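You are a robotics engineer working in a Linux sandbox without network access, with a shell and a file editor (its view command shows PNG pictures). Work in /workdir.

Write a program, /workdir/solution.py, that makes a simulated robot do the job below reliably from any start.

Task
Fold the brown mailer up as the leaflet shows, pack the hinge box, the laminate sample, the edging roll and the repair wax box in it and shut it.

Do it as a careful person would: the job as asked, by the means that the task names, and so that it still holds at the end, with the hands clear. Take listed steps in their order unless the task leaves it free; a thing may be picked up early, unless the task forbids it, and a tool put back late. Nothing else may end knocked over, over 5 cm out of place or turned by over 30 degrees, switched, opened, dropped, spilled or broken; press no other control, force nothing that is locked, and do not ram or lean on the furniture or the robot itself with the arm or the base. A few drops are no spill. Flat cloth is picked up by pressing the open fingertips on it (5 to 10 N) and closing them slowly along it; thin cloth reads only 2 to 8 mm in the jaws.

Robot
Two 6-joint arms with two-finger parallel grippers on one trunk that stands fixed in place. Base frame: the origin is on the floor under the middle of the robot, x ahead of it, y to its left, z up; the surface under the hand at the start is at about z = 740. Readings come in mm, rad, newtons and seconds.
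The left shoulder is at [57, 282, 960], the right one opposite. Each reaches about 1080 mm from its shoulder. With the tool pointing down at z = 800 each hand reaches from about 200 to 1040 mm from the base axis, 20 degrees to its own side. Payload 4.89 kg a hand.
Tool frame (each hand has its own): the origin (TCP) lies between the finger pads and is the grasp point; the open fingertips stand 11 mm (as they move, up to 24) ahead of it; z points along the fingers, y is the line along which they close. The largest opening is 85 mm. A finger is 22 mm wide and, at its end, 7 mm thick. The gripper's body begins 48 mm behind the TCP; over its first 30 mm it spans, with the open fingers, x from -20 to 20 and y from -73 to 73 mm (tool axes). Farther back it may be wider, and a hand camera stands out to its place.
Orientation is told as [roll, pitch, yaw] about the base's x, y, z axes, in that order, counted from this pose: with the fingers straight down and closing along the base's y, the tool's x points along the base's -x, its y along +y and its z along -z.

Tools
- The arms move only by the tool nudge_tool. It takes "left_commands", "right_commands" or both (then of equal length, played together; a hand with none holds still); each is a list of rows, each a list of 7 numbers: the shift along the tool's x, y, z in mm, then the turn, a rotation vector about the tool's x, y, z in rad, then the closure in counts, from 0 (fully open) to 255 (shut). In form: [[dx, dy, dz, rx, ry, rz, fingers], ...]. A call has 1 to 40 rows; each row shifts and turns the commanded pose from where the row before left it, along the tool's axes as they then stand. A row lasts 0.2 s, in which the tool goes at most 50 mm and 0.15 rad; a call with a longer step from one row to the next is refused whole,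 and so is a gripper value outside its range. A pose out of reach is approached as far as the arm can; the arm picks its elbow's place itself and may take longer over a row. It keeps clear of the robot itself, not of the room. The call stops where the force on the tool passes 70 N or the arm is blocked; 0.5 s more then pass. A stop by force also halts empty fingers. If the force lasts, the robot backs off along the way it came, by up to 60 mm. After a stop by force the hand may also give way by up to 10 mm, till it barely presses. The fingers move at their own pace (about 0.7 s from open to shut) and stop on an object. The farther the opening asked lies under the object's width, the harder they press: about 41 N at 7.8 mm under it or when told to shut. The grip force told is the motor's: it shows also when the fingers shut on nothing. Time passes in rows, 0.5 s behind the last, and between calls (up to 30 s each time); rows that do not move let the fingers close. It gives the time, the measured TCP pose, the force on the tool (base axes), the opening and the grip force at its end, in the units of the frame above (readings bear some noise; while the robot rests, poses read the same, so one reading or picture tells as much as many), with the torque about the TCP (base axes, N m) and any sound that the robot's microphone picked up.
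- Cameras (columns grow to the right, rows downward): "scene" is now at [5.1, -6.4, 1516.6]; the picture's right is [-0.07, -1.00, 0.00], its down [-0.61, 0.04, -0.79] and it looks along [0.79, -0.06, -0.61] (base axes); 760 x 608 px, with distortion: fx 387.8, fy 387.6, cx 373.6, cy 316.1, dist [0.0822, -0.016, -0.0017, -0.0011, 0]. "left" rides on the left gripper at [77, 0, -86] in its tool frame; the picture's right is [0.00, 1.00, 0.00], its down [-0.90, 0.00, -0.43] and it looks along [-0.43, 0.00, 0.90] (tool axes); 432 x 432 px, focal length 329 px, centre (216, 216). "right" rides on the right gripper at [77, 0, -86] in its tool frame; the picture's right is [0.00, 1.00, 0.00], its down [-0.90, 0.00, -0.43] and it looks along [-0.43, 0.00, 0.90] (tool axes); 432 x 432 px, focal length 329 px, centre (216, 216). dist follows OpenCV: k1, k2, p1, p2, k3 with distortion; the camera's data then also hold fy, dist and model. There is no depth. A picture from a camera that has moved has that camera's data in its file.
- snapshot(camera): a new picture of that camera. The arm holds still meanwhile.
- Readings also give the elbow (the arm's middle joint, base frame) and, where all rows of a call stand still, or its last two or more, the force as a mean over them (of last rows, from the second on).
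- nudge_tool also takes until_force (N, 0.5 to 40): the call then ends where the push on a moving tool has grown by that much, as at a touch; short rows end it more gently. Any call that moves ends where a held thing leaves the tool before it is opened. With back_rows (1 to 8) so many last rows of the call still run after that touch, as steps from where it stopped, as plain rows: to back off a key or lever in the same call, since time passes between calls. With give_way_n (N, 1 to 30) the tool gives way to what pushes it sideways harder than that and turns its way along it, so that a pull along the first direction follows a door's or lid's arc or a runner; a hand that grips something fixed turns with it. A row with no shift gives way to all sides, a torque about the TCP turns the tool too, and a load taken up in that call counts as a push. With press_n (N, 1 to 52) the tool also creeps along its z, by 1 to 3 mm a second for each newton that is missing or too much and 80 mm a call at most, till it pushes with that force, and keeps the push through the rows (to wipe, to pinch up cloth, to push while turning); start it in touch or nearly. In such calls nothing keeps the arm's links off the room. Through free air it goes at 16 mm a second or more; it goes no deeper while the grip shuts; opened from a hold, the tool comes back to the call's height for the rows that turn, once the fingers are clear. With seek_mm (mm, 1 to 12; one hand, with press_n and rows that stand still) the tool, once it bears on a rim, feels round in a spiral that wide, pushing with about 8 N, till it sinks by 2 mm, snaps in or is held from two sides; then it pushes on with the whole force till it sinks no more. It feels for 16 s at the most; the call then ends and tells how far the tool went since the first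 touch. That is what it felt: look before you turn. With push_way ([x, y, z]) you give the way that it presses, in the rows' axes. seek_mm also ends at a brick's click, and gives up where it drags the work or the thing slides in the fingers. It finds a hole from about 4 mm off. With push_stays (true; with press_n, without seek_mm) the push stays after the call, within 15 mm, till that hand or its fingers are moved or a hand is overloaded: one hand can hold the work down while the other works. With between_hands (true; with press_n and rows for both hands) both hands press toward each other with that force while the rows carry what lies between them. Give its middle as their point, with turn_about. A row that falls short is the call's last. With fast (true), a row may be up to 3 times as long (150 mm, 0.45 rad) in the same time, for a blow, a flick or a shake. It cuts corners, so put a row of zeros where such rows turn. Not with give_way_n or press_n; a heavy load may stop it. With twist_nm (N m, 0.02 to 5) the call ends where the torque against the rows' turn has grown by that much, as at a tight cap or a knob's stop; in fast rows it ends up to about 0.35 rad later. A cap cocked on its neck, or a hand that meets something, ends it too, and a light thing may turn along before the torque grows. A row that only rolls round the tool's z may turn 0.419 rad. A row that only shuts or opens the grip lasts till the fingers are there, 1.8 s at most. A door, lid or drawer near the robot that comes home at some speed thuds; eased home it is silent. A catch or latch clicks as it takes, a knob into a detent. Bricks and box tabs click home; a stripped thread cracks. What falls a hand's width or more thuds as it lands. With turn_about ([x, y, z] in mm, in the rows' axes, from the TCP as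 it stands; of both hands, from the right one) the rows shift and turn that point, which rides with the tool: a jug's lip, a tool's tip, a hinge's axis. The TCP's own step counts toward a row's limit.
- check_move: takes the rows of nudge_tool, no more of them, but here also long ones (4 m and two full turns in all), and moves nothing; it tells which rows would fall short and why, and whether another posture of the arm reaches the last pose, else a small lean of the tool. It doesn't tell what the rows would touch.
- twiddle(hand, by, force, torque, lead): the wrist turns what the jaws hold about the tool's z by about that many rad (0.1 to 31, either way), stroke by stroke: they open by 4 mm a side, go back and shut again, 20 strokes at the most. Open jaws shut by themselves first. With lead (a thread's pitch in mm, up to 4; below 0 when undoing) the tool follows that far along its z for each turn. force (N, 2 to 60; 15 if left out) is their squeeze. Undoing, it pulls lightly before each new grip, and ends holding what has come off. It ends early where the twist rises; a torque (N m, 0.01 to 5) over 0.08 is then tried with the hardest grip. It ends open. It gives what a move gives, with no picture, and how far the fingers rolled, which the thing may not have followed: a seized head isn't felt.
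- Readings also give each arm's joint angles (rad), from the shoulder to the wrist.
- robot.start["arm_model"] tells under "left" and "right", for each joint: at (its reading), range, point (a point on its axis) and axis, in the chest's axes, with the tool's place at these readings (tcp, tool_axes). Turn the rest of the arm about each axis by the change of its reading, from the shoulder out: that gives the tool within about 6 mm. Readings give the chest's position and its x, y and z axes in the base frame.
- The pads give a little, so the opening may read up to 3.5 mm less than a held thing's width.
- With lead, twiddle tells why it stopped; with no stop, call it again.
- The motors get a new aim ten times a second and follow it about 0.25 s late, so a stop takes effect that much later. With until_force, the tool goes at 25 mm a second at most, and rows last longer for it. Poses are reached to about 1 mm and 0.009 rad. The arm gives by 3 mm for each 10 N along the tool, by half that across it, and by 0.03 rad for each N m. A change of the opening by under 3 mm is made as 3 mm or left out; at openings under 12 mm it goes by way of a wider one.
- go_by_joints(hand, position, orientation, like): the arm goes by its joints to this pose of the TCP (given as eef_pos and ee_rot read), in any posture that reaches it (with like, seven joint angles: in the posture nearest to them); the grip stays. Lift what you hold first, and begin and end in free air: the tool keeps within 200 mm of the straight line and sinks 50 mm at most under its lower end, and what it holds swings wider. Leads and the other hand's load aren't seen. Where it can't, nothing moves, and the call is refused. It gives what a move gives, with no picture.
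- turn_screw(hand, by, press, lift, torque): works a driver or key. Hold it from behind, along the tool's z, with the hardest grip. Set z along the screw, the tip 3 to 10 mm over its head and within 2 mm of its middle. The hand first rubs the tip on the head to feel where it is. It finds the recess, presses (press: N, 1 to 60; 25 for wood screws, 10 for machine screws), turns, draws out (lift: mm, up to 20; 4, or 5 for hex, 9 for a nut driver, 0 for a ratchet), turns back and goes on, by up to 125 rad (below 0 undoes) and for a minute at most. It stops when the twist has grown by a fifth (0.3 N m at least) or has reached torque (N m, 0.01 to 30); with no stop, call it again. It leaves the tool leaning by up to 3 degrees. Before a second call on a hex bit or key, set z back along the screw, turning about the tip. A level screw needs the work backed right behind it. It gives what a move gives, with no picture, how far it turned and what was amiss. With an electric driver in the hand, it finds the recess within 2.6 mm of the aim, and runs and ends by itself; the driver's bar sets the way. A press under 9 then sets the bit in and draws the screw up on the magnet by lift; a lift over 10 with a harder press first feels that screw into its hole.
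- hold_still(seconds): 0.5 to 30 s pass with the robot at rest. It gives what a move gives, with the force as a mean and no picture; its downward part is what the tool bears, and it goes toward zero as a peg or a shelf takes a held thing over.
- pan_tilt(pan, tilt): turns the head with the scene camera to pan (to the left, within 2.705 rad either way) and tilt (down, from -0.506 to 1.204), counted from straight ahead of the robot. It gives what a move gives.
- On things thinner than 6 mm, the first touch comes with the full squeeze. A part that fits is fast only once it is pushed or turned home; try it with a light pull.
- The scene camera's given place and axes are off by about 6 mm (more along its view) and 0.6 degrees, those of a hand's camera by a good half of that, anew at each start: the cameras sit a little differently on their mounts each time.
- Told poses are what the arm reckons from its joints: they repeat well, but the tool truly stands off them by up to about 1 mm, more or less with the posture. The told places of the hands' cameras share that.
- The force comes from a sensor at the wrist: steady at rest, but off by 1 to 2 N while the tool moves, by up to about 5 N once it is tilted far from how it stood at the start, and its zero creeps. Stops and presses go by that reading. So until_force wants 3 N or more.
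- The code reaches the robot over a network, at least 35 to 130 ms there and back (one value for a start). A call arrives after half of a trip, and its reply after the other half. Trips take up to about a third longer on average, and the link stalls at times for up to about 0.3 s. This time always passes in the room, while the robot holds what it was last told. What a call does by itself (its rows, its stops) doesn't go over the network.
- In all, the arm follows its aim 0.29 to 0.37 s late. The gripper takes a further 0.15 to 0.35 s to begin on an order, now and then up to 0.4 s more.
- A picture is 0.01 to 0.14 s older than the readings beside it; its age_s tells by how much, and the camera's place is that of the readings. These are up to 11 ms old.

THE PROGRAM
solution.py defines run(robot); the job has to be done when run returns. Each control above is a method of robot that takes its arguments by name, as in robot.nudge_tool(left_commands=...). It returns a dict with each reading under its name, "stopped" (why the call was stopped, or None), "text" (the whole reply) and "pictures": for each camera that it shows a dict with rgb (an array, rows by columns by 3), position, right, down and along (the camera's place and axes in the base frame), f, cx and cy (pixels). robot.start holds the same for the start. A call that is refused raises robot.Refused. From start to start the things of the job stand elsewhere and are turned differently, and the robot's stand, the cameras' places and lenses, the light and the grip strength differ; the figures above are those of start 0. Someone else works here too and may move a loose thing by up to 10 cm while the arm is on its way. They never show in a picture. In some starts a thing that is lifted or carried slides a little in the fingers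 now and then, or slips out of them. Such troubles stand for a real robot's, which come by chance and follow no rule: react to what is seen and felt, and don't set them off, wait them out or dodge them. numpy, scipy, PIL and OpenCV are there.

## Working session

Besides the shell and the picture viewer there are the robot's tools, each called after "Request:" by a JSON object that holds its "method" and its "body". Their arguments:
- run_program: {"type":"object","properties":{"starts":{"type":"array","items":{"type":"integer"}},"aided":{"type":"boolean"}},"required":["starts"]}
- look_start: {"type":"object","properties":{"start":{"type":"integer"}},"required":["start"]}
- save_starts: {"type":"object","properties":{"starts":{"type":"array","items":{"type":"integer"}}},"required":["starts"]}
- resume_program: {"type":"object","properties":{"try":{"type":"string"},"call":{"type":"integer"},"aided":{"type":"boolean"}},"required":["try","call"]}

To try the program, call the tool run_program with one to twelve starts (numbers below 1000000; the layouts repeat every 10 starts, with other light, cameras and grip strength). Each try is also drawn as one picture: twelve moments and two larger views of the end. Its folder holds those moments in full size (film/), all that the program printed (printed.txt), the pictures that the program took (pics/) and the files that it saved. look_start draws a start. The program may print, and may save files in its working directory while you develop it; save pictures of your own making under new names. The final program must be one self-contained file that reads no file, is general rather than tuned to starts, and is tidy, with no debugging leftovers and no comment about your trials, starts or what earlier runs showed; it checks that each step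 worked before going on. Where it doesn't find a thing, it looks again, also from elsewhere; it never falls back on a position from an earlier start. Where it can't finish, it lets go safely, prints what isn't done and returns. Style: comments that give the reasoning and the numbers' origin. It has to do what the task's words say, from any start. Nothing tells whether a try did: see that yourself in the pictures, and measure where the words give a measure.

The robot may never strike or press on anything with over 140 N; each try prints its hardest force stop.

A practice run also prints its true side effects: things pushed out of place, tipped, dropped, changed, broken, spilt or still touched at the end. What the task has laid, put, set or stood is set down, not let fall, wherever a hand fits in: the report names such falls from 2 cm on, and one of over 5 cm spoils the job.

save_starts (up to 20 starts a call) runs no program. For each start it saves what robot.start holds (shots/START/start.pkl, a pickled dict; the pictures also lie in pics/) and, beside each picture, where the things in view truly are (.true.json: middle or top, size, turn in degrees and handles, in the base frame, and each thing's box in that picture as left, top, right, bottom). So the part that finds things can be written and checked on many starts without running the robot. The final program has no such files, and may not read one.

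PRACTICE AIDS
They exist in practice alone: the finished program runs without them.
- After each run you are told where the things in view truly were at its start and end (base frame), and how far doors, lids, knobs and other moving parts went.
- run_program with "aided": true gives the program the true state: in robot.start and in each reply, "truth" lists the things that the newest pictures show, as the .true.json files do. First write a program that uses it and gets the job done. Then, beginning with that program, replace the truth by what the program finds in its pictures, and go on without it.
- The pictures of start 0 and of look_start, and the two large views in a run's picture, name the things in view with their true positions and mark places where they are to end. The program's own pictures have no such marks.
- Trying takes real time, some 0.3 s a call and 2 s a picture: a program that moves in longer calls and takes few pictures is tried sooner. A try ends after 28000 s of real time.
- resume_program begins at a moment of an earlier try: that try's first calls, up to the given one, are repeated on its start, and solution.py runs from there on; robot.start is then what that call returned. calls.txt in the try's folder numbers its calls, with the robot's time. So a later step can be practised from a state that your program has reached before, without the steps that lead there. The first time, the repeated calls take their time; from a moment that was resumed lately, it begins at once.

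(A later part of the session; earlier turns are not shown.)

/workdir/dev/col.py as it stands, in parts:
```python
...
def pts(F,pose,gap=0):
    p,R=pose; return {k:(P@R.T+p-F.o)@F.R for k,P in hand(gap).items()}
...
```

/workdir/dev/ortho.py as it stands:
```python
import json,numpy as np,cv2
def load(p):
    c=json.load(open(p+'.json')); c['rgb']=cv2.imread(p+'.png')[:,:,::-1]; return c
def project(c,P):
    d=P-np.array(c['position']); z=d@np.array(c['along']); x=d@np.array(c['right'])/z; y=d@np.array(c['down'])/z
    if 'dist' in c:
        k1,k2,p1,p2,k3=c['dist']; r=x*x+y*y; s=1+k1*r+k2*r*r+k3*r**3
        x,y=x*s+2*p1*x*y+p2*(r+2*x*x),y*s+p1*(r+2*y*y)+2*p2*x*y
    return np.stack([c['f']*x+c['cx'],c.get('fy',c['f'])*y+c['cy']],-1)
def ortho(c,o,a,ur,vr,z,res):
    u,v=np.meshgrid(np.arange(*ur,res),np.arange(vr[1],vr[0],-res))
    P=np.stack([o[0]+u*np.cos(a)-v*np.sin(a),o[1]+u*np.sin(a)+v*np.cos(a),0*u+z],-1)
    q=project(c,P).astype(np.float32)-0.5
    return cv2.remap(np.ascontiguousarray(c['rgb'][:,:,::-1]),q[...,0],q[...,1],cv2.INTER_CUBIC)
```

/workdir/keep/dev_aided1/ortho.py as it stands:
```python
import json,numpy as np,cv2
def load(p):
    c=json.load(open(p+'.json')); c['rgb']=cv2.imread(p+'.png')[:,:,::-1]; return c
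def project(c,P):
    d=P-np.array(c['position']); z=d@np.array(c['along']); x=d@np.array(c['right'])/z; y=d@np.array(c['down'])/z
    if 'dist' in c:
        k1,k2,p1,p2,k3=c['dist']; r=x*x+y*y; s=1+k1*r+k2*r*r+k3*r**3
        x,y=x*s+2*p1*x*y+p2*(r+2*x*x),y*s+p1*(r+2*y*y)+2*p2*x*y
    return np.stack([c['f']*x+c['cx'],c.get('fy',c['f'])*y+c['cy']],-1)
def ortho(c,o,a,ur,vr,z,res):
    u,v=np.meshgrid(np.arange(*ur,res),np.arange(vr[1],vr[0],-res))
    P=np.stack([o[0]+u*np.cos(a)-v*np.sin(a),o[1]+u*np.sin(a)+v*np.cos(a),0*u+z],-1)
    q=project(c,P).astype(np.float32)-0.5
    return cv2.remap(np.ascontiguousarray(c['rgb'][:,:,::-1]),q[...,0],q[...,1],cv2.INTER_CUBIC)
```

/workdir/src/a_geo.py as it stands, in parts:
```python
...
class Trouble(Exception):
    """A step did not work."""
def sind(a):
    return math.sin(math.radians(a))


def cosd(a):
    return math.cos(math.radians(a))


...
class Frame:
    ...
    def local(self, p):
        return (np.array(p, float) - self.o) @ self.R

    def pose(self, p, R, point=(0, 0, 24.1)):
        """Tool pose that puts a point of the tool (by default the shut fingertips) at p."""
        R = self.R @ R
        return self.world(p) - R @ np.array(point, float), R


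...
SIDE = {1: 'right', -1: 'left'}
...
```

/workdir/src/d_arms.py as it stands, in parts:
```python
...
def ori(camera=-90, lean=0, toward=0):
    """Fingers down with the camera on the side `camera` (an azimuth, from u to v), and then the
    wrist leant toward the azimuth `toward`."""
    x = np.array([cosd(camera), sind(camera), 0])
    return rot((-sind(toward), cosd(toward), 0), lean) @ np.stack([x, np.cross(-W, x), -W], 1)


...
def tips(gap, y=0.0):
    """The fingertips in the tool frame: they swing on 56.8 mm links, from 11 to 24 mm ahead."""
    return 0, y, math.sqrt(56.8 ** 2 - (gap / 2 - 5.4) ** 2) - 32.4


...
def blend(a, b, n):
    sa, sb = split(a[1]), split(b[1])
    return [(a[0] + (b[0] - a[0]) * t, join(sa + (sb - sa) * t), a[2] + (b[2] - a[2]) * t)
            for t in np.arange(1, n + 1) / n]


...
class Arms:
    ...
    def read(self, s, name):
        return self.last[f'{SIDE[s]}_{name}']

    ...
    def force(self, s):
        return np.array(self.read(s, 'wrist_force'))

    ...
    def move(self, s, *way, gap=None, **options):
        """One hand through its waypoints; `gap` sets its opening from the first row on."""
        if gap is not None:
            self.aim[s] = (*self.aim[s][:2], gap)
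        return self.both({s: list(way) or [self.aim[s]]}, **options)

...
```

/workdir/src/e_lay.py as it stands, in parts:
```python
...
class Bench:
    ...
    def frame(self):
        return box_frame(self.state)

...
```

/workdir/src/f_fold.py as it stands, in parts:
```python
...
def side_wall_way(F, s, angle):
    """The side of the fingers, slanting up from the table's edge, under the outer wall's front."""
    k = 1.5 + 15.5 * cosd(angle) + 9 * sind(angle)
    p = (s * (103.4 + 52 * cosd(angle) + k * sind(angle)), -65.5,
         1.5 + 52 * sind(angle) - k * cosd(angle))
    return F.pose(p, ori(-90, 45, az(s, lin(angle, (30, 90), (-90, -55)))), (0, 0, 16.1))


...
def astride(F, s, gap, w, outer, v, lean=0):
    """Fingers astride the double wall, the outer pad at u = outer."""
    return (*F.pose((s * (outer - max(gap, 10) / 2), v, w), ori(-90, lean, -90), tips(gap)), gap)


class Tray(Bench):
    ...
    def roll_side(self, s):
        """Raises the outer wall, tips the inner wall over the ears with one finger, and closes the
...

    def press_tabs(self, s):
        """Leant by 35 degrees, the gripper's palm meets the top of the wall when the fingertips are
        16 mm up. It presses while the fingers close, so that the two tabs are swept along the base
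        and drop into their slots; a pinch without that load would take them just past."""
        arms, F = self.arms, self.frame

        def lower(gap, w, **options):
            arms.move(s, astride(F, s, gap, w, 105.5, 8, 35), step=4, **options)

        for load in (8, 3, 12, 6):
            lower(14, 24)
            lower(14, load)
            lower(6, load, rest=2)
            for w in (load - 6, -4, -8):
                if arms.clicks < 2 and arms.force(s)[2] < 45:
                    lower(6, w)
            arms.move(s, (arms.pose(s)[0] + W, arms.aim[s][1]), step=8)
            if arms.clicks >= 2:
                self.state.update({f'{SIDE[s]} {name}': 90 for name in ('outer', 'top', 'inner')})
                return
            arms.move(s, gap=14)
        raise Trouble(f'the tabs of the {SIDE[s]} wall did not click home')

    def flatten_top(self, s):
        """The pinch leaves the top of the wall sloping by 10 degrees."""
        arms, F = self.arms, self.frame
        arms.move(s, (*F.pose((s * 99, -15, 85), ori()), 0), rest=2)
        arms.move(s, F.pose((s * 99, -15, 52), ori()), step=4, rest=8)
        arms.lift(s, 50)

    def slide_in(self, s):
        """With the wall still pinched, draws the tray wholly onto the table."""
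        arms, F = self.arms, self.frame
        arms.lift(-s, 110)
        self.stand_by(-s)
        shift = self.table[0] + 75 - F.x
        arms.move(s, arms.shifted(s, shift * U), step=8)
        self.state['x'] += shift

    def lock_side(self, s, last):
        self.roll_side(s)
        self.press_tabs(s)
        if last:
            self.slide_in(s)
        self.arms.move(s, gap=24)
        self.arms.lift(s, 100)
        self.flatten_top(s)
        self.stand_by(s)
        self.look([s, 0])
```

```bash
cd /workdir && for s in 4 8; do echo "=== start $s"; sed -n '/#### step lroll/,/#### step p1/p' runs/049_start$s/log.txt | grep -E "roll_side|lower|####" | cut -c1-230; done; sed -n '/#### step wingb/,$p' runs/049_start1/log.txt | cut -c1-230 | head -30
```

```text
=== start 4
#### step lroll after call 146
147 roll_side:1247 L[-153,-99,-28]F[-1,0,-2] R[21,15,3]F[4,-2,35] | [-1,0,1]y0 bw=92 fw=92 lbe=86 lfe=88 l=-20 rbe=89 rfe=88
148 roll_side:1248 L[-153,-58,-29]F[0,-1,-2] R[21,15,3]F[4,-2,35] | [-1,0,1]y0 bw=92 fw=92 lbe=86 lfe=88 l=-20 rbe=89 rfe=88
149 roll_side:1249 L[-123,-59,44]F[-2,0,-3] R[21,15,3]F[2,-1,34] | [-1,1,1]y0 bw=90 fw=92 lbe=89 lfe=89 low=80 l=-20 rbe=89 rfe=88
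150 roll_side:1251 L[-142,-20,111]F[-1,1,1] R[21,15,3]F[1,-1,35] | [-1,1,1]y0 bw=90 fw=92 lfe=89 liw=4 low=76 lwt=4 l=-20 rbe=89 rfe=88
151 roll_side:1254 L[-142,-20,116]F[-1,1,-1]g55/0 R[21,15,3]F[1,-1,34] | [-1,1,1]y0 bw=90 fw=92 lfe=90 liw=5 low=87 lwt=5 l=-20 rbe=89 rfe=88
152 roll_side:1255 L[-87,-20,66]F[-1,-1,3]g55/0 R[21,15,3]F[1,-1,34] | [-1,1,1]y0 bw=90 fw=92 lbe=90 lfe=90 liw=26 low=90 lwt=68 rbe=89 rfe=88
153 roll_side:1257 L[-97,-8,18]F[3,-5,7]g18/18 R[21,15,3]F[1,0,34] | [-1,1,1]y0 bw=90 fw=91 lbe=90 lfe=90 liw=92 low=89 lwt=78 l=-20 rbe=89 rfe=88
154 lower:1268 L[-100,8,22]F[1,1,-1]g14/1 R[21,17,4]F[-1,-2,4] | [-3,3,1]y-1 bw=90 fw=91 lbe=90 lfe=90 liw=103 low=90 lwt=71 l=-20 rbe=89 rfe=88 TEXT ['stopped in row 6 (left hand): the held thing left the tool; the commanded pose
155 lower:1268 R[21,16,3]F[0,8,30] | [-3,2,1]y-1 bw=90 fw=91 lbe=90 lfe=90 liw=103 low=90 lwt=71 l=-20 rbe=89 rfe=88
156 lower:1268 L[-101,8,24]F[-4,0,-3]g14/1 R[21,16,3]F[0,8,30] | [-3,2,1]y-1 bw=90 fw=91 lbe=90 lfe=90 liw=104 low=90 lwt=71 l=-20 rbe=89 rfe=88
157 lower:1268 L[-100,7,15]F[-4,-1,13]g15/3 R[21,16,3]F[0,9,29] | [-3,2,1]y-1 bw=90 fw=91 lbe=90 lfe=90 liw=104 low=90 lwt=70 l=-20 rbe=89 rfe=88
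158 lower:1268 L[-103,7,15]F[-6,-1,14]g10/18 R[21,16,3]F[-1,9,29] | [-3,2,1]y-1 bw=90 fw=91 lbe=90 lfe=90 liw=109 low=90 lwt=71 l=-20 rbe=89 rfe=88
159 lower:1268 L[-103,7,15]F[-7,-1,24]g9/18 R[21,16,3]F[0,10,28] | [-3,2,1]y-1 bw=90 fw=91 lbe=90 lfe=90 liw=109 low=90 lwt=71 l=-20 rbe=89 rfe=88
160 lower:1268 L[-103,7,14]F[-8,-3,36]g10/19 R[21,16,3]F[0,10,28] | [-3,2,1]y-1 bw=90 fw=91 lbe=90 lfe=90 liw=100 low=90 lwt=80 l=-20 rbe=89 rfe=88 TEXT ['heard: click,click']
#### step swap2 after call 171
#### step wingb after call 179
#### step rroll after call 182
183 roll_side:1247 L[-21,11,3]F[0,-1,31] R[153,-100,-28]F[-1,-2,0] | [1,-1,1]y0 bw=88 fw=91 liw=86 low=90 lwt=93 l=-26 rfe=88
184 roll_side:1248 L[-21,11,3]F[-1,-1,31] R[153,-60,-29]F[-1,-2,-1] | [1,-1,1]y0 bw=88 fw=91 liw=86 low=90 lwt=93 l=-26 rfe=88
185 roll_side:1249 L[-21,12,3]F[-1,-1,31] R[123,-60,42]F[1,-2,-3] | [1,-1,1]y0 bw=88 fw=91 liw=86 low=90 lwt=93 rbe=89 rfe=89 row=80
186 roll_side:1251 L[-21,12,3]F[0,0,30] R[142,-22,110]F[0,0,0] | [1,-1,1]y0 bw=88 fw=91 liw=86 low=90 lwt=93 rfe=89 riw=4 rlw=-2 row=76 rwt=4
187 roll_side:1254 L[-21,12,3]F[-1,0,31] R[142,-22,115]F[0,0,-1]g56/0 | [1,-1,1]y0 bw=88 fw=91 liw=86 low=90 lwt=93 rfe=90 riw=4 rlw=-2 row=88 rwt=5
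188 roll_side:1255 L[-21,12,3]F[-1,0,31] R[88,-22,65]F[1,1,3]g56/0 | [1,-1,1]y0 bw=88 fw=91 liw=86 low=90 lwt=93 rbe=90 rfe=90 riw=12 row=90 rwt=81
189 roll_side:1257 L[-20,12,3]F[-1,1,30] R[96,-10,19]F[-5,-8,8]g19/26 | [1,0,1]y0 bw=88 fw=91 liw=86 low=90 lwt=93 rbe=90 rfe=90 riw=88 row=89 rwt=80
190 lower:1268 L[-21,13,4]F[-1,-1,4] R[99,8,22]F[-1,-2,0]g14/0 | [0,2,1]y1 bw=88 fw=91 liw=86 low=90 lwt=93 rbe=90 rfe=90 riw=109 row=90 rwt=69 TEXT ['stopped in row 6 (right hand): the held thing left the tool; the commanded pose
191 lower:1268 L[-21,13,3]F[-6,1,33] | [0,2,1]y1 bw=88 fw=91 liw=86 low=90 lwt=93 rbe=90 rfe=90 riw=109 row=90 rwt=69
192 lower:1268 L[-21,13,3]F[-6,1,33] R[98,7,24]F[1,-2,-1]g14/1 | [0,2,1]y1 bw=88 fw=91 liw=86 low=90 lwt=93 rbe=90 rfe=90 riw=109 row=90 rwt=69
193 lower:1268 L[-21,13,3]F[-6,2,33] R[98,8,15]F[2,-1,15]g15/6 | [0,2,1]y1 bw=88 fw=91 liw=86 low=90 lwt=93 rbe=90 rfe=90 riw=104 row=90 rwt=70
194 lower:1268 L[-21,13,3]F[-6,2,33] R[101,8,14]F[0,-1,14]g10/21 | [0,2,1]y1 bw=88 fw=91 liw=86 low=90 lwt=93 rbe=90 rfe=90 riw=109 row=90 rwt=71
195 lower:1268 L[-21,13,3]F[-6,3,32] R[101,8,14]F[2,-6,26]g9/22 | [0,2,1]y1 bw=88 fw=91 liw=86 low=90 lwt=93 rbe=90 rfe=90 riw=109 row=90 rwt=71
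196 lower:1268 L[-21,13,3]F[-6,3,31] R[100,8,13]F[4,-7,37]g10/22 | [0,2,1]y1 bw=88 fw=91 liw=86 low=90 lwt=93 rbe=90 rfe=90 riw=99 row=90 rwt=81 TEXT ['heard: click,click']
#### step p1 after call 211
=== start 8
#### step lroll after call 275
276 roll_side:1247 L[-155,-99,-29]F[-1,2,-2] R[23,13,3]F[0,-1,34] | [1,0,1]y0 bw=92 fw=92 lfe=88 l=-18 rbe=87 rfe=88
277 roll_side:1248 L[-154,-60,-30]F[-2,1,-3] R[23,13,3]F[0,0,33] | [1,0,1]y0 bw=92 fw=92 lfe=88 l=-18 rbe=87 rfe=88
278 roll_side:1249 L[-124,-61,42]F[-3,1,-4] R[23,13,3]F[0,0,33] | [1,0,1]y0 bw=89 fw=92 lbe=88 lfe=89 low=77 rbe=87 rfe=88
279 roll_side:1251 L[-143,-22,110]F[-1,1,0] R[23,14,3]F[-1,1,32] | [1,1,1]y-1 bw=88 fw=92 lfe=89 liw=4 low=75 lwt=4 rbe=87 rfe=88
280 roll_side:1254 L[-144,-22,114]F[0,1,-1]g56/0 R[23,14,3]F[0,1,32] | [1,1,1]y-1 bw=88 fw=92 lfe=90 liw=5 low=86 lwt=5 rbe=87 rfe=88
281 roll_side:1255 L[-89,-22,65]F[0,-1,4]g56/1 R[23,14,3]F[0,2,32] | [1,1,1]y-1 bw=88 fw=92 lbe=90 lfe=90 liw=26 low=90 lwt=68 rbe=87 rfe=88
282 roll_side:1257 L[-99,-7,14]F[1,1,0]g13/1 R[23,14,4]F[-1,-1,4] | [0,1,1]y-1 bw=88 fw=91 lbe=90 lfe=90 liw=107 low=90 lwt=70 rbe=87 rfe=88 TEXT ['stopped in row 16 (left hand): the held thing left the tool; the commanded pose is
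283 roll_side:1257 R[23,15,3]F[1,3,36] | [0,2,1]y-1 bw=88 fw=91 lbe=90 lfe=90 liw=107 low=90 lwt=69 rbe=87 rfe=88
284 roll_side:1257 L[-99,-9,17]F[-2,1,-3]g14/2 R[23,15,3]F[1,2,36] | [0,2,1]y-1 bw=88 fw=91 lbe=90 lfe=90 liw=107 low=90 lwt=69 rbe=87 rfe=88
285 lower:1268 L[-99,7,25]F[-3,-2,-2]g14/2 R[23,15,3]F[0,3,36] | [0,2,1]y-1 bw=88 fw=91 lbe=90 lfe=90 liw=107 low=90 lwt=68 rbe=87 rfe=88
286 lower:1268 L[-98,7,15]F[-4,1,11]g13/2 R[23,14,3]F[1,3,35] | [0,2,1]y-1 bw=88 fw=91 lbe=90 lfe=90 liw=106 low=90 lwt=70 rbe=87 rfe=88
287 lower:1268 L[-101,8,15]F[-3,0,12]g10/18 R[23,14,3]F[1,3,36] | [0,2,1]y-1 bw=88 fw=91 lbe=90 lfe=90 liw=110 low=90 lwt=70 rbe=87 rfe=88
288 lower:1268 L[-100,8,15]F[-5,0,22]g10/17 R[23,14,3]F[1,4,35] | [0,2,1]y-1 bw=88 fw=91 lbe=90 lfe=90 liw=110 low=90 lwt=70 rbe=87 rfe=88
289 lower:1268 L[-101,8,13]F[-7,0,33]g10/18 R[23,15,3]F[1,4,35] | [0,2,1]y-1 bw=88 fw=91 lbe=90 lfe=90 liw=100 low=90 lwt=80 rbe=87 rfe=88 TEXT ['heard: click,click']
#### step swap2 after call 300
#### step wingb after call 308
#### step rroll after call 311
312 roll_side:1247 L[-21,12,4]F[-3,0,29] R[152,-99,-28]F[0,0,-1] | [0,0,1]y0 bw=88 fw=91 liw=87 low=90 lwt=93 l=-25 rfe=88
313 roll_side:1248 L[-21,12,4]F[-3,0,30] R[153,-59,-28]F[-1,0,-1] | [0,0,1]y0 bw=88 fw=91 liw=87 low=90 lwt=93 l=-25 rfe=88
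314 roll_side:1249 L[-21,12,4]F[-3,1,29] R[122,-60,43]F[1,1,-1] | [0,1,1]y0 bw=88 fw=91 liw=87 low=90 lwt=93 rbe=89 rfe=89 row=81
315 roll_side:1251 L[-21,12,4]F[-2,0,29] R[141,-21,111]F[0,1,1] | [0,1,1]y0 bw=88 fw=91 liw=87 low=90 lwt=93 rfe=89 riw=4 rlw=-4 row=76 rwt=4
316 roll_side:1254 L[-21,12,4]F[-3,1,30] R[141,-21,114]F[1,1,0]g55/0 | [0,1,1]y0 bw=88 fw=91 liw=87 low=90 lwt=93 rfe=90 riw=4 rlw=-4 row=88 rwt=5
317 roll_side:1255 L[-21,12,4]F[-3,1,29] R[86,-21,65]F[0,0,4]g55/0 | [0,1,1]y0 bw=88 fw=91 liw=87 low=90 lwt=93 rbe=90 rfe=90 riw=12 row=90 rwt=81
318 roll_side:1257 L[-21,12,3]F[-2,1,28] R[95,-9,19]F[-5,-8,11]g22/25 | [0,1,1]y0 bw=88 fw=91 liw=87 low=90 lwt=93 rbe=90 rfe=90 riw=73 row=89 rwt=90
319 lower:1268 L[-21,13,3]F[-2,5,28] R[98,7,22]F[3,-5,2]g16/6 | [1,2,1]y1 bw=88 fw=91 liw=87 low=90 lwt=93 rbe=90 rfe=90 riw=100 row=90 rwt=72
320 lower:1268 L[-21,13,3]F[-2,5,27] R[98,8,14]F[2,-2,20]g16/7 | [1,2,1]y1 bw=88 fw=91 liw=87 low=90 lwt=93 rbe=90 rfe=90 riw=102 row=90 rwt=71
321 lower:1268 L[-21,13,3]F[-2,6,27] R[101,8,14]F[5,-1,23]g11/17 | [1,2,1]y1 bw=88 fw=91 liw=87 low=90 lwt=93 rbe=90 rfe=90 riw=109 row=90 rwt=69
322 lower:1268 L[-21,13,3]F[-2,6,27] R[101,8,14]F[6,-3,33]g11/17 | [1,2,1]y1 bw=88 fw=91 liw=87 low=90 lwt=93 rbe=90 rfe=90 riw=109 row=90 rwt=69
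323 lower:1268 L[-21,13,3]F[-2,6,27] R[101,8,14]F[6,-3,46]g11/17 | [1,2,1]y1 bw=88 fw=91 liw=87 low=90 lwt=93 rbe=90 rfe=90 riw=109 row=90 rwt=69
326 lower:1268 L[-21,13,3]F[-3,4,28] R[99,9,22]F[3,2,-2]g14/2 | [1,2,1]y1 bw=88 fw=91 liw=87 low=90 lwt=93 rbe=90 rfe=90 riw=103 row=90 rwt=76
327 lower:1268 L[-21,13,3]F[-2,5,27] R[98,9,12]F[2,-1,27]g15/4 | [1,2,1]y1 bw=89 fw=91 liw=87 low=90 lwt=93 rbe=90 rfe=90 riw=95 row=90 rwt=85 TEXT ['heard: click,click']
328 lower:1268 L[-21,13,3]F[-3,5,27] R[101,10,12]F[5,0,24]g10/17 | [1,2,1]y1 bw=89 fw=91 liw=87 low=90 lwt=93 rbe=90 rfe=90 riw=92 row=90 rwt=88
#### step p1 after call 343
#### step wingb after call 196
197 bend_wing_back:1237 L[-20,11,3]F[-3,-1,30] R[127,25,111]F[-1,-1,0] | [0,0,1]y1 bw=89 fw=91 liw=86 low=90 lwt=93 l=-21 rbe=86 rfe=88 rlw=30
198 bend_wing_back:1238 L[-20,11,3]F[-3,-1,30] R[127,101,103]F[-1,-1,0] | [0,0,1]y1 bw=86 fw=91 liw=86 low=90 lwt=93 l=-35 rbe=86 rfe=88 rlw=-12
199 bend_wing_back:1239 L[-20,11,3]F[-4,-1,29] R[127,26,110]F[-1,0,-1] | [0,0,1]y1 bw=88 fw=91 liw=86 low=90 lwt=93 l=-28 rbe=86 rfe=88
#### step rroll after call 199
200 roll_side:1247 L[-20,11,3]F[-3,-2,30] R[152,-100,-28]F[-2,0,0] | [0,0,1]y1 bw=88 fw=91 liw=86 low=90 lwt=93 l=-28 rbe=86 rfe=88
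201 roll_side:1248 L[-20,11,3]F[-3,-1,29] R[151,-59,-27]F[-2,0,-1] | [0,0,1]y1 bw=88 fw=91 liw=86 low=90 lwt=93 l=-28 rbe=86 rfe=88
202 roll_side:1249 L[-20,11,3]F[-3,2,29] R[122,-60,43]F[1,-3,-3] | [0,1,1]y2 bw=88 fw=91 liw=86 low=90 lwt=93 l=-27 rbe=88 rfe=89 row=78
203 roll_side:1251 L[-19,14,3]F[1,9,26] R[141,-21,111]F[0,-1,0] | [1,15,1]y12 bw=88 fw=91 liw=86 low=90 lwt=93 l=-26 rbe=89 rfe=89 riw=3 row=81 rwt=4
204 roll_side:1254 L[-19,14,3]F[-1,9,26] R[141,-21,116]F[0,-1,0]g55/0 | [1,15,1]y12 bw=88 fw=91 liw=86 low=90 lwt=93 l=-26 rbe=90 rfe=90 riw=7 row=90 rwt=8
205 roll_side:1255 L[-19,14,3]F[0,9,27] R[86,-21,65]F[0,-2,3]g56/1 | [1,15,1]y12 bw=88 fw=91 liw=86 low=90 lwt=93 l=-26 rbe=90 rfe=90 riw=12 row=90 rwt=80
206 roll_side:1257 L[-20,15,4]F[-3,-2,6] R[89,-19,63]F[2,-2,12]g41/3 | [1,16,1]y12 bw=88 fw=91 liw=86 low=90 lwt=93 l=-26 rbe=96 rfe=97 riw=5 row=91 rwt=91 TEXT ['stopped in row 9 (right hand): the force on the tool passed its lim
207 roll_side:1257 L[-20,15,3]F[1,11,29] R[90,-19,64]F[3,-2,9]g41/3 | [1,16,1]y12 bw=88 fw=91 liw=86 low=90 lwt=93 l=-26 rbe=94 rfe=94 riw=5 row=90 rwt=90
Traceback (most recent call last):
  File "solution.py", line 1822, in run
    f()
    ~^^
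  File "solution.py", line 1711, in <lambda>
    ('lock the right side wall', lambda: self.lock_side(1, True)),
                                         ~~~~~~~~~~~~~~^^^^^^^^^
  File "solution.py", line 1301, in lock_side
    self.roll_side(s)
    ~~~~~~~~~~~~~~^^^
  File "solution.py", line 1257, in roll_side
    arms.move(s, *[astride(F, s, *a) for a in (
    ~~~~~~~~~^^^^^^^^^^^^^^^^^^^^^^^^^^^^^^^^^^
```

```bash
cd /workdir && cat > dev/resume.py <<'EOF'
RESUME=[('049_start2','lroll'),('049_start6','lroll')]
def tabs(j,s,tag=''):
    T=j.robot.T; o,t,i=[T[f'{SIDE[s]} {n}']['now'] for n in ('outer wall','wall top','inner wall')]
    u=103.4+62.9*cosd(o)+6.8*cosd(o+t)+63.9*cosd(o+t+i); w=1.5+62.9*sind(o)+6.8*sind(o+t)+63.9*sind(o+t+i)
    print(f'{tag:14s} o={o} t={t} i={i} tab u={u:.2f} w={w:.2f} F={np.round(j.frame.R.T@j.arms.force(s))} gap={j.arms.read(s,"finger_gap")} grip={j.arms.read(s,"grip_force")} clicks={j.arms.clicks}')
def exp(j):
    s=-1; arms,F=j.arms,j.frame
    j.roll_side(s); tabs(j,s,'rolled')
    def lower(gap,w,**o):
        arms.move(s,astride(F,s,gap,w,105.5,8,35),step=4,**o); tabs(j,s,f'g{gap} w{w}')
    for gap in (12,11.3,10.7,10.3,10,9.7,9.3):
        lower(15,22); lower(gap,22,rest=2); lower(gap,8); lower(gap,0); lower(gap,-5)
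        if arms.clicks>=2: break
    return 'lroll'
PATCH={r:exp for r in RESUME}
EOF
./mk
```

```text
(no output)
```

Request:
{"method": "resume_program", "body": {"try": "049_start2", "call": 181, "aided": true}}

```text
start 2: the program ran to its end; ended at 393 s after 36 calls; force stops 0; side effects: spares mailer is still touched; spares mailer left side is still touched; spares mailer left roll is still touched; spares mailer left inner is still touched; picture: runs/050_start2/film.png
truly, at the start (base frame, mm): brown mailer middle [762.0, -21.0, 741.0], turned -123.0 degrees; hinge box middle [907.0, 308.0, 749.0], turned -68.0 degrees; brown mailer inside top [766.0, -23.0, 743.0], turned -123.0 degrees; laminate sample middle [806.0, -443.0, 749.0], turned -57.0 degrees; edging roll middle [721.0, -332.0, 749.0], turned -97.0 degrees; repair wax box middle [638.0, 191.0, 748.0], turned 31.0 degrees; brown mailer left front ear middle [754.0, 139.0, 741.0], turned to -0.0 degrees (shut 90.0, open 0.0); brown mailer front wall middle [683.0, 32.0, 741.0], turned to 0.0 degrees (shut 90.0, open 0.0); brown mailer left wall top middle [856.0, 121.0, 741.0], turned to 0.0 degrees (shut 90.0, open 0.0); brown mailer left outer wall middle [837.0, 92.0, 741.0], turned to 0.0 degrees (shut 90.0, open 0.0); brown mailer left inner wall middle [875.0, 150.0, 741.0], turned to 0.0 degrees (shut 90.0, open 0.0); brown mailer right inner wall middle [650.0, -191.0, 741.0], turned to 0.0 degrees (shut 90.0, open 0.0); brown mailer right wall top middle [669.0, -162.0, 741.0], turned to 0.0 degrees (shut 90.0, open 0.0); brown mailer right front ear middle [613.0, -76.0, 741.0], turned to -0.0 degrees (shut 90.0, open 0.0); brown mailer right outer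 wall middle [688.0, -133.0, 741.0], turned to 0.0 degrees (shut 90.0, open 0.0); brown mailer left back ear middle [912.0, 35.0, 741.0], turned to 0.0 degrees (shut 90.0, open 0.0)
truly, at the end (base frame, mm): brown mailer middle [611.0, -26.0, 741.0], turned -90.0 degrees; hinge box middle [654.0, 358.0, 749.0], turned -69.0 degrees; brown mailer inside top [615.0, -26.0, 743.0], turned -90.0 degrees; edging roll middle [721.0, -332.0, 749.0], turned -97.0 degrees; repair wax box middle [714.0, 277.0, 748.0], turned 30.0 degrees; brown mailer left inner wall middle [612.0, 70.0, 773.0], turned to 88.1 degrees (shut 90.0, open 0.0); brown mailer left outer wall middle [612.0, 77.0, 773.0], turned to 89.7 degrees (shut 90.0, open 0.0); brown mailer left front ear middle [577.0, 74.0, 771.0], turned to 89.6 degrees (shut 90.0, open 0.0); brown mailer left wall top middle [612.0, 74.0, 804.0], turned to 92.3 degrees (shut 90.0, open 0.0); brown mailer back wall middle [675.0, -27.0, 773.0], turned to 90.1 degrees (shut 90.0, open 0.0); brown mailer right back ear middle [646.0, -127.0, 772.0], turned to 88.4 degrees (shut 90.0, open 0.0); brown mailer front wall middle [548.0, -26.0, 773.0], turned to 91.2 degrees (shut 90.0, open 0.0); brown mailer right front ear middle [576.0, -127.0, 771.0], turned to 87.8 degrees (shut 90.0, open 0.0); brown mailer right outer wall middle [611.0, -161.0, 742.0], turned to 0.0 degrees (shut 90.0, open 0.0); brown mailer lid middle [697.0, -27.0, 863.0], turned to -20.2 degrees (shut 90.0, open 0.0); brown mailer left lid wing middle [697.0, 89.0, 865.0], turned to 1.4 degrees (shut 90.0, open 0.0)
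truly, parts that move: brown mailer left front ear turns from 90 (shut) to 0 (open) degrees: -0 at the start, -78.9 to 159 on the way, 89.6 at the end; brown mailer front wall turns from 90 (shut) to 0 (open) degrees: 0 at the start, -1.8 to 161.7 on the way, 91.2 at the end; brown mailer left wall top turns from 90 (shut) to 0 (open) degrees: 0 at the start, 0 to 92.3 on the way, 92.3 at the end; brown mailer left outer wall turns from 90 (shut) to 0 (open) degrees: 0 at the start, 0 to 90.2 on the way, 89.7 at the end; brown mailer left inner wall turns from 90 (shut) to 0 (open) degrees: 0 at the start, 0 to 114.3 on the way, 88.1 at the end; brown mailer right inner wall turns from 90 (shut) to 0 (open) degrees: 0 at the start, 0 to 0 on the way, -0 at the end; brown mailer right wall top turns from 90 (shut) to 0 (open) degrees: 0 at the start, 0 to 0.1 on the way, 0.1 at the end; brown mailer right front ear turns from 90 (shut) to 0 (open) degrees: -0 at the start, -77 to 158.7 on the way, 87.8 at the end
8 grip=3.0 clicks=0
g15 w22        o=89.6 t=69.1 i=105.0 tab u=90.49 w=3.35 F=[-2. -4.  2.] gap=14.3 grip=1.8 clicks=0
g12 w22        o=89.8 t=69.1 i=107.6 tab u=93.37 w=3.07 F=[-1. -3.  3.] gap=12.0 grip=2.3 clicks=0
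g12 w8         o=89.8 t=69.6 i=107.9 tab u=94.24 w=2.96 F=[-2. -2. 16.] gap=11.7 grip=1.3 clicks=0
g12 w0         o=89.8 t=69.8 i=107.7 tab u=94.24 w=2.94 F=[-5. -6. 33.] gap=11.7 grip=2.1 clicks=0
g12 w-5        o=89.8 t=69.9 i=107.6 tab u=94.23 w=2.93 F=[-6. -6. 44.] gap=12.0 grip=2.3 clicks=0
g15 w22        o=89.6 t=65.8 i=107.2 tab u=89.43 w=3.86 F=[-0. -1. -1.] gap=15.1 grip=1.2 clicks=0
g11.3 w22      o=89.9 t=66.0 i=111.4 tab u=94.29 w=3.35 F=[-1. -1.  2.] gap=11.7 grip=1.1 clicks=0
g11.3 w8       o=89.9 t=69.5 i=108.5 tab u=94.80 w=2.94 F=[-4. -3. 15.] gap=11.2 grip=1.4 clicks=0
g11.3 w0       o=89.9 t=69.7 i=108.3 tab u=94.79 w=2.91 F=[-6. -4. 30.] gap=11.2 grip=1.6 clicks=0
g11.3 w-5      o=89.9 t=69.8 i=108.2 tab u=94.79 w=2.90 F=[-7. -4. 41.] gap=11.7 grip=2.1 clicks=0
g15 w22        o=89.6 t=65.6 i=107.9 tab u=89.99 w=3.81 F=[-1. -1. -1.] gap=14.8 grip=1.5 clicks=0
g10.7 w22      o=90.0 t=65.7 i=112.3 tab u=94.97 w=3.34 F=[ 1. -1.  1.] gap=10.9 grip=0.5 clicks=0
g10.7 w8       o=89.9 t=69.4 i=109.0 tab u=95.25 w=2.93 F=[-2. -3. 15.] gap=10.9 grip=1.8 clicks=0
g10.7 w0       o=90.1 t=69.3 i=109.1 tab u=95.25 w=2.91 F=[-5. -5. 30.] gap=10.9 grip=1.1 clicks=0
g10.7 w-5      o=90.1 t=69.3 i=109.1 tab u=95.25 w=2.91 F=[-6. -5. 42.] gap=10.9 grip=1.2 clicks=0
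g15 w22        o=89.7 t=65.0 i=108.7 tab u=90.24 w=3.83 F=[-3. -1. -1.] gap=14.3 grip=2.1 clicks=0
g10.3 w22      o=90.0 t=64.7 i=113.2 tab u=94.91 w=3.45 F=[-1. -1.  2.] gap=10.9 grip=1.1 clicks=0
g10.3 w8       o=89.9 t=69.4 i=108.9 tab u=95.14 w=2.94 F=[-2. -4. 14.] gap=10.9 grip=2.0 clicks=0
g10.3 w0       o=89.9 t=69.6 i=108.8 tab u=95.24 w=2.91 F=[-5. -6. 30.] gap=10.9 grip=2.1 clicks=0
g10.3 w-5      o=89.9 t=69.6 i=108.7 tab u=95.13 w=2.91 F=[-6. -6. 40.] gap=10.9 grip=2.0 clicks=0
g15 w22        o=89.7 t=65.3 i=108.7 tab u=90.55 w=3.76 F=[-1. -1. -0.] gap=14.3 grip=1.3 clicks=0
g10 w22        o=90.2 t=65.3 i=114.3 tab u=96.77 w=3.32 F=[-2. -4.  2.] gap=9.6 grip=2.8 clicks=0
g10 w8         o=89.7 t=80.3 i=100.0 tab u=97.03 w=1.68 F=[-2. -1. 15.] gap=9.6 grip=3.4 clicks=2
g10 w0         o=89.6 t=87.7 i=92.7 tab u=97.05 w=0.82 F=[-4. -2. 31.] gap=9.6 grip=3.2 clicks=2
g10 w-5        o=89.7 t=92.3 i=88.1 tab u=97.05 w=0.26 F=[-5. -4. 40.] gap=9.6 grip=3.3 clicks=2
done 393.2
```

```bash
cd /workdir && sed -i 's/for gap in (12,11.3,10.7,10.3,10,9.7,9.3):/for gap in (7.5,8.3,9,9.3,9.7,10,10.3):/; s/lower(gap,8); lower(gap,0); lower(gap,-5)/lower(gap,8); lower(gap,0)/' dev/resume.py && ./mk
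```

```text
(no output)
```

Request:
{"method": "resume_program", "body": {"try": "049_start2", "call": 181, "aided": true}}

```text
start 2: the program ran to its end; ended at 357 s after 13 calls; force stops 0; side effects: spares mailer is still touched; spares mailer left side is still touched; spares mailer left roll is still touched; spares mailer left inner is still touched; picture: runs/051_start2/film.png
truly, at the start (base frame, mm): brown mailer middle [762.0, -21.0, 741.0], turned -123.0 degrees; hinge box middle [907.0, 308.0, 749.0], turned -68.0 degrees; brown mailer inside top [766.0, -23.0, 743.0], turned -123.0 degrees; laminate sample middle [806.0, -443.0, 749.0], turned -57.0 degrees; edging roll middle [721.0, -332.0, 749.0], turned -97.0 degrees; repair wax box middle [638.0, 191.0, 748.0], turned 31.0 degrees; brown mailer left front ear middle [754.0, 139.0, 741.0], turned to -0.0 degrees (shut 90.0, open 0.0); brown mailer front wall middle [683.0, 32.0, 741.0], turned to 0.0 degrees (shut 90.0, open 0.0); brown mailer left wall top middle [856.0, 121.0, 741.0], turned to 0.0 degrees (shut 90.0, open 0.0); brown mailer left outer wall middle [837.0, 92.0, 741.0], turned to 0.0 degrees (shut 90.0, open 0.0); brown mailer left inner wall middle [875.0, 150.0, 741.0], turned to 0.0 degrees (shut 90.0, open 0.0); brown mailer right inner wall middle [650.0, -191.0, 741.0], turned to 0.0 degrees (shut 90.0, open 0.0); brown mailer right wall top middle [669.0, -162.0, 741.0], turned to 0.0 degrees (shut 90.0, open 0.0); brown mailer right front ear middle [613.0, -76.0, 741.0], turned to -0.0 degrees (shut 90.0, open 0.0); brown mailer right outer wall middle [688.0, -133.0, 741.0], turned to 0.0 degrees (shut 90.0, open 0.0); brown mailer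 left back ear middle [912.0, 35.0, 741.0], turned to 0.0 degrees (shut 90.0, open 0.0)
truly, at the end (base frame, mm): brown mailer middle [612.0, -26.0, 741.0], turned -90.0 degrees; brown mailer inside top [616.0, -26.0, 743.0], turned -90.0 degrees; edging roll middle [721.0, -332.0, 749.0], turned -97.0 degrees; repair wax box middle [714.0, 277.0, 748.0], turned 30.0 degrees; brown mailer left inner wall middle [612.0, 71.0, 774.0], turned to 98.4 degrees (shut 90.0, open 0.0); brown mailer left outer wall middle [612.0, 77.0, 773.0], turned to 89.7 degrees (shut 90.0, open 0.0); brown mailer left front ear middle [578.0, 74.0, 771.0], turned to 89.6 degrees (shut 90.0, open 0.0); brown mailer left wall top middle [612.0, 74.0, 805.0], turned to 82.0 degrees (shut 90.0, open 0.0); brown mailer left back ear middle [648.0, 73.0, 772.0], turned to 89.6 degrees (shut 90.0, open 0.0); brown mailer back wall middle [676.0, -27.0, 773.0], turned to 90.0 degrees (shut 90.0, open 0.0); brown mailer right back ear middle [646.0, -127.0, 772.0], turned to 88.4 degrees (shut 90.0, open 0.0); brown mailer front wall middle [548.0, -26.0, 773.0], turned to 91.2 degrees (shut 90.0, open 0.0); brown mailer right front ear middle [576.0, -127.0, 771.0], turned to 87.8 degrees (shut 90.0, open 0.0); brown mailer right outer wall middle [611.0, -161.0, 741.0], turned to 0.0 degrees (shut 90.0, open 0.0); brown mailer lid middle [697.0, -27.0, 863.0], turned to -20.3 degrees (shut 90.0, open 0.0); brown mailer left lid wing middle [698.0, 89.0, 864.0], turned to 1.4 degrees (shut 90.0, open 0.0)
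truly, parts that move: brown mailer left front ear turns from 90 (shut) to 0 (open) degrees: -0 at the start, -0 to 89.8 on the way, 89.6 at the end; brown mailer front wall turns from 90 (shut) to 0 (open) degrees: 0 at the start, 0 to 92.1 on the way, 91.2 at the end; brown mailer left wall top turns from 90 (shut) to 0 (open) degrees: 0 at the start, 0 to 82 on the way, 82 at the end; brown mailer left outer wall turns from 90 (shut) to 0 (open) degrees: 0 at the start, 0 to 90.2 on the way, 89.7 at the end; brown mailer left inner wall turns from 90 (shut) to 0 (open) degrees: 0 at the start, 0 to 114.8 on the way, 98.4 at the end; brown mailer right inner wall turns from 90 (shut) to 0 (open) degrees: 0 at the start, 0 to 0 on the way, 0 at the end; brown mailer right wall top turns from 90 (shut) to 0 (open) degrees: 0 at the start, 0 to 0.1 on the way, 0.1 at the end; brown mailer right front ear turns from 90 (shut) to 0 (open) degrees: -0 at the start, -0 to 87.8 on the way, 87.8 at the end
resumed 049_start2 lroll
rolled         o=89.7 t=67.8 i=106.7 tab u=90.99 w=3.43 F=[-2.  2. -2.] gap=14.0 grip=2.2 clicks=0
g15 w22        o=89.9 t=65.0 i=109.0 tab u=90.56 w=3.75 F=[-3. -5.  3.] gap=14.3 grip=3.0 clicks=0
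g7.5 w22       o=90.2 t=65.0 i=114.8 tab u=97.01 w=3.35 F=[-4. -3.  3.] gap=9.6 grip=7.8 clicks=0
g7.5 w8        o=90.1 t=66.9 i=113.0 tab u=97.03 w=3.16 F=[-4. -3. 18.] gap=9.6 grip=8.6 clicks=0
g7.5 w0        o=89.7 t=82.0 i=98.4 tab u=97.11 w=1.48 F=[-6. -4. 29.] gap=9.6 grip=9.3 clicks=2
done 357.3
```

Request:
{"method": "resume_program", "body": {"try": "049_start6", "call": 173, "aided": true}}

```text
start 6: the program ran to its end; ended at 348 s after 17 calls; force stops 0; side effects: spares mailer is still touched; spares mailer left side is still touched; spares mailer left roll is still touched; spares mailer left inner is still touched; picture: runs/052_start6/film.png
truly, at the start (base frame, mm): brown mailer middle [717.0, 27.0, 741.0], turned -103.0 degrees; hinge box middle [700.0, 378.0, 749.0], turned 67.0 degrees; brown mailer inside top [721.0, 26.0, 743.0], turned -103.0 degrees; laminate sample middle [778.0, -335.0, 749.0], turned 136.0 degrees; edging roll middle [846.0, -241.0, 749.0], turned 57.0 degrees; repair wax box middle [884.0, 230.0, 748.0], turned 13.0 degrees; brown mailer left front ear middle [655.0, 173.0, 741.0], turned to -0.0 degrees (shut 90.0, open 0.0); brown mailer left inner wall middle [764.0, 225.0, 741.0], turned to 0.0 degrees (shut 90.0, open 0.0); brown mailer left wall top middle [756.0, 192.0, 741.0], turned to 0.0 degrees (shut 90.0, open 0.0); brown mailer left outer wall middle [748.0, 158.0, 741.0], turned to 0.0 degrees (shut 90.0, open 0.0); brown mailer front wall middle [624.0, 49.0, 741.0], turned to 0.0 degrees (shut 90.0, open 0.0); brown mailer left back ear middle [838.0, 130.0, 741.0], turned to 0.0 degrees (shut 90.0, open 0.0); brown mailer right inner wall middle [670.0, -172.0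, 741.0], turned to 0.0 degrees (shut 90.0, open 0.0); brown mailer right wall top middle [678.0, -139.0, 741.0], turned to 0.0 degrees (shut 90.0, open 0.0); brown mailer right front ear middle [596.0, -77.0, 741.0], turned to -0.0 degrees (shut 90.0, open 0.0); brown mailer right outer wall middle [686.0, -105.0, 741.0], turned to 0.0 degrees (shut 90.0, open 0.0)
truly, at the end (base frame, mm): brown mailer middle [613.0, 20.0, 741.0], turned -89.0 degrees; hinge box middle [700.0, 378.0, 749.0], turned 67.0 degrees; brown mailer inside top [617.0, 20.0, 743.0], turned -89.0 degrees; laminate sample middle [778.0, -335.0, 749.0], turned 136.0 degrees; edging roll middle [654.0, -292.0, 749.0], turned 57.0 degrees; repair wax box middle [794.0, 327.0, 748.0], turned 12.0 degrees; brown mailer left inner wall middle [612.0, 117.0, 774.0], turned to 92.6 degrees (shut 90.0, open 0.0); brown mailer left outer wall middle [612.0, 123.0, 773.0], turned to 89.7 degrees (shut 90.0, open 0.0); brown mailer left front ear middle [577.0, 119.0, 771.0], turned to 89.6 degrees (shut 90.0, open 0.0); brown mailer left wall top middle [612.0, 120.0, 805.0], turned to 87.8 degrees (shut 90.0, open 0.0); brown mailer left back ear middle [646.0, 121.0, 771.0], turned to 89.6 degrees (shut 90.0, open 0.0); brown mailer back wall middle [677.0, 21.0, 773.0], turned to 91.2 degrees (shut 90.0, open 0.0); brown mailer right back ear middle [650.0, -81.0, 771.0], turned to 86.7 degrees (shut 90.0, open 0.0); brown mailer front wall middle [550.0, 19.0, 773.0], turned to 91.2 degrees (shut 90.0, open 0.0); brown mailer right front ear middle [580.0, -82.0, 771.0], turned to 88.0 degrees (shut 90.0, open 0.0); brown mailer right outer wall middle [616.0, -115.0, 741.0], turned to 0.0 degrees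 (shut 90.0, open 0.0)
truly, parts that move: brown mailer left front ear turns from 90 (shut) to 0 (open) degrees: -0 at the start, -78.9 to 158.9 on the way, 89.6 at the end; brown mailer left inner wall turns from 90 (shut) to 0 (open) degrees: 0 at the start, 0 to 115.2 on the way, 92.6 at the end; brown mailer left wall top turns from 90 (shut) to 0 (open) degrees: 0 at the start, 0 to 87.8 on the way, 87.8 at the end; brown mailer left outer wall turns from 90 (shut) to 0 (open) degrees: 0 at the start, 0 to 90.2 on the way, 89.7 at the end; brown mailer front wall turns from 90 (shut) to 0 (open) degrees: 0 at the start, -1.9 to 161.6 on the way, 91.2 at the end; brown mailer left back ear turns from 90 (shut) to 0 (open) degrees: 0 at the start, -78.7 to 157.9 on the way, 89.6 at the end; brown mailer right inner wall turns from 90 (shut) to 0 (open) degrees: 0 at the start, 0 to 0 on the way, -0 at the end; brown mailer right wall top turns from 90 (shut) to 0 (open) degrees: 0 at the start, 0 to 0.1 on the way, 0.1 at the end
resumed 049_start6 lroll
rolled         o=89.7 t=66.6 i=107.4 tab u=90.49 w=3.62 F=[ 0.  1. -1.] gap=14.4 grip=1.5 clicks=0
g15 w22        o=89.7 t=64.1 i=109.7 tab u=90.39 w=3.91 F=[-2. -3.  1.] gap=14.4 grip=2.2 clicks=0
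g7.5 w22       o=90.2 t=64.6 i=115.2 tab u=97.03 w=3.39 F=[-3. -2.  2.] gap=9.2 grip=14.2 clicks=0
g7.5 w8        o=90.2 t=65.7 i=114.2 tab u=97.08 w=3.28 F=[-4. -3. 20.] gap=9.2 grip=15.2 clicks=0
g7.5 w0        o=90.1 t=68.5 i=111.5 tab u=97.07 w=2.98 F=[-5. -3. 34.] gap=9.6 grip=14.4 clicks=0
g15 w22        o=89.6 t=85.2 i=94.2 tab u=95.95 w=1.12 F=[-2. -1. -0.] gap=14.8 grip=0.1 clicks=2
g8.3 w22       o=89.7 t=85.1 i=95.3 tab u=97.07 w=1.12 F=[-4. -1.  0.] gap=9.6 grip=6.0 clicks=2
g8.3 w8        o=89.7 t=84.7 i=95.7 tab u=97.07 w=1.16 F=[-4. -1. 13.] gap=9.6 grip=5.9 clicks=2
g8.3 w0        o=89.7 t=87.8 i=92.6 tab u=97.05 w=0.80 F=[-5. -1. 30.] gap=9.6 grip=5.8 clicks=2
done 348.1
```

```bash
cd /workdir && sed -n '/def boxpts/,/def mirror/p' dev/col.py; python3 - <<'EOF'
import re
p='/workdir/src/f_fold.py'; t=open(p).read()
a=t.index('    def press_tabs'); b=t.index('    def slide_in')
t=t[:a]+'''    def press_tabs(self, s):
        """Leant by 35 degrees, the gripper's palm meets the top of the wall when the fingertips are
        16 mm up. A light pinch of the 9.8 mm thick wall brings the two tabs over their slots, and
        the palm presses with 35 N. Where the pinch jams them, they drop as the fingers open."""
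        arms, F = self.arms, self.frame

        def lower(gap, w, **options):
            arms.move(s, astride(F, s, gap, w, 105.5, 8, 35), step=4, **options)

        for pinch in (8.5, 6.5, 9.5, 5):
            lower(15, 22)
            lower(pinch, 22, rest=2)
            lower(pinch, -2)
            lower(15, -2, rest=2)
            if arms.clicks >= 2:
                lower(pinch, -6, rest=3)
                self.state.update({f'{SIDE[s]} {name}': 90 for name in ('outer', 'top', 'inner')})
                return lower(pinch, 15)
        raise Trouble(f'the tabs of the {SIDE[s]} wall did not click home')

'''+t[b:]
t=t.replace("        self.flatten_top(s)\n","")
open(p,'w').write(t)
EOF
```

```text
def boxpts(c,h,R=np.eye(3),s=3.5):
    ax=[np.linspace(-a,a,max(2,int(2*a/s)+1)) for a in h]; P=[]
    for k in range(3):
        g=np.meshgrid(*[ax[i] if i!=k else np.array([-h[k],h[k]]) for i in range(3)]); P.append(np.stack([x.ravel() for x in g],1))
    return np.vstack(P)@R.T+c
def link(a,b,hx,t):
    a=np.array([0,*a]);b=np.array([0,*b]); d=b-a; L=np.linalg.norm(d); z=d/L; R=np.stack([U,np.cross(z,U),z],1)
    return boxpts((a+b)/2,(hx,t,L/2+t*0.7),R)
def cyl(c,axis,r,h,s=6):
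    axis=unit(axis); x=unit(np.cross(axis,[.3,.5,.81])); y=np.cross(axis,x)
    a,t=np.meshgrid(np.arange(0,6.28,s/r),np.linspace(-h,h,int(2*h/s)+2)); a=a.ravel();t=t.ravel()
    return c+np.outer(np.cos(a)*r,x)+np.outer(np.sin(a)*r,y)+np.outer(t,axis)
def ext(gap): return math.sqrt(56.8**2-(gap/2-5.4)**2)-43+10.6
_c={}
def hand(gap):
    if gap in _c: return _c[gap]
    Z=-138.4; a=math.radians(40.8)-math.asin((gap/2-5.4)/56.8)
    def r(y,z): return y*math.cos(a)-z*math.sin(a), y*math.sin(a)+z*math.cos(a)
    e=ext(gap); parts={}
    pad=boxpts([0,gap/2+3.5,e-19],(11,3.5,19),s=2)
    k0=np.array([30.6,54.9+Z]); k1=k0+r(31.5,-3.8); k2=k0+r(37.6,43.3); i0=np.array([12.7,61.4+Z]); i1=np.array([gap/2+7.3,e-45])
    fin=np.vstack([boxpts([0,gap/2+9,e-24],(7.5,3,18),s=2),link(i1,k2,7.5,6),link((gap/2+10,e-25),k2,7.5,4)])
    lk=np.vstack([link(k0,k1,13,6),link(k1,k2,13.5,6),link(i0,i1,19.5,5)])
    m=np.array([1,-1,1])
    parts['pad']=np.vstack([pad,pad*m]); parts['fin']=np.vstack([fin,fin*m]); parts['link']=np.vstack([lk,lk*m])
    parts['body']=np.vstack([boxpts([0,0,-66],(20,25,18)),boxpts([0,0,-95],(30,38,12)),cyl(np.array([0,0,-200.]),W,42,95),boxpts([-45,0,-104],(10,18,18))])
    Rc=rot(V,-25.5); parts['cam']=np.vstack([boxpts(np.array([77,0,-86])-Rc@[0,0,12],(22,22,13),Rc),boxpts([55,0,-118],(25,15,5))])
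    _c[gap]=parts; return parts
def mirror(p): return [(-u,v) for u,v in p]
```

```bash
cd /workdir && cat > dev/edge.py <<'EOF'
exec(open('/workdir/dev/col2.py').read())
def held(P):
    """least angle of the raised wall that keeps these points outside, and the point that holds it"""
    r=np.hypot(P[:,0]-103.4,P[:,2]-1.5); m=(np.abs(P[:,1])<np.where(r<63,65.5,61))&(r<131)&(r>10)
    if not m.any(): return 0,None
    a=np.degrees(np.arctan2(P[m,2]-1.5,P[m,0]-103.4)+1.5/r[m]); i=a.argmax(); return a[i],P[m][i]
def report(way,n=4):
    way=[(*w,0)[:3] for w in way]
    for a,b in zip(way,way[1:]):
        for w in blend(a,b,n):
            parts=pts(F,w[:2],0); P=np.vstack(list(parts.values())); ang,p=held(P)
            # points ahead of the front edge: how far outside the wall's plane they are, by how near they are to the edge
            d=(P[:,0]-103.4)*sind(ang)-(P[:,2]-1.5)*cosd(ang)-1.5; r=np.hypot(P[:,0]-103.4,P[:,2]-1.5)
            out=[]
            for lo,hi in ((-70,-55),(-80,-70)):
                m=(P[:,1]>lo)&(P[:,1]<hi)&(r<135)&(r>72); out.append(f'{d[m].min():.0f}' if m.any() else '-')
            print(np.round(F.local(w[0]+w[1]@tips(0))).astype(int).tolist(),f'wall {ang:.0f} at',np.round(p).astype(int).tolist(),'edge',out, 'low',round(P[:,2].min()))
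def path(l): return [F.pose((u,v,w),ori(-90,lean,tw)) for u,v,w,lean,tw in l]
if __name__=='__main__':
    report([side_wall_way(F,1,a) for a in (30,50,70,80)],2)
    report([side_wall_way(F,1,80)]+path(((123,-50,47,45,-15),(123,-25,52,45,0),(130,-22,105,28,0),(142,-22,112,0,0))))
EOF
python3 dev/edge.py
```

```text
[154, -60, 14] wall 38 at [149, -65, 35] edge ['13', '-24'] low 6
[150, -60, 24] wall 48 at [140, -65, 41] edge ['8', '-18'] low 15
[141, -60, 32] wall 59 at [133, -65, 49] edge ['10', '-10'] low 23
[133, -60, 39] wall 69 at [124, -60, 52] edge ['5', '-7'] low 30
[128, -60, 42] wall 75 at [119, -60, 55] edge ['7', '-6'] low 33
[123, -61, 45] wall 81 at [114, -65, 54] edge ['9', '-2'] low 36
[123, -58, 45] wall 80 at [114, -65, 53] edge ['2', '-8'] low 36
[123, -55, 45] wall 79 at [115, -64, 53] edge ['-4', '-10'] low 37
[123, -53, 46] wall 78 at [128, -61, 116] edge ['-4', '-5'] low 38
[123, -50, 47] wall 77 at [118, -59, 58] edge ['1', '0'] low 40
[123, -44, 48] wall 77 at [118, -53, 60] edge ['2', '21'] low 42
[123, -37, 49] wall 77 at [118, -46, 61] edge ['2', '-'] low 43
[123, -31, 51] wall 78 at [118, -39, 63] edge ['26', '-'] low 45
[123, -25, 52] wall 78 at [119, -18, 65] edge ['-', '-'] low 47
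[125, -24, 65] wall 79 at [119, -17, 77] edge ['-', '-'] low 60
[126, -24, 78] wall 80 at [120, -16, 90] edge ['-', '-'] low 74
[128, -23, 92] wall 81 at [121, -15, 103] edge ['-', '-'] low 88
[130, -22, 105] wall 81 at [122, -15, 116] edge ['-', '-'] low 102
[133, -22, 106] wall 81 at [124, -14, 116] edge ['-', '-'] low 104
[136, -22, 108] wall 80 at [126, -15, 116] edge ['-', '-'] low 106
[139, -22, 110] wall 79 at [129, -15, 129] edge ['-', '-'] low 109
[142, -22, 112] wall 79 at [130, -15, 128] edge ['-', '-'] low 112
```

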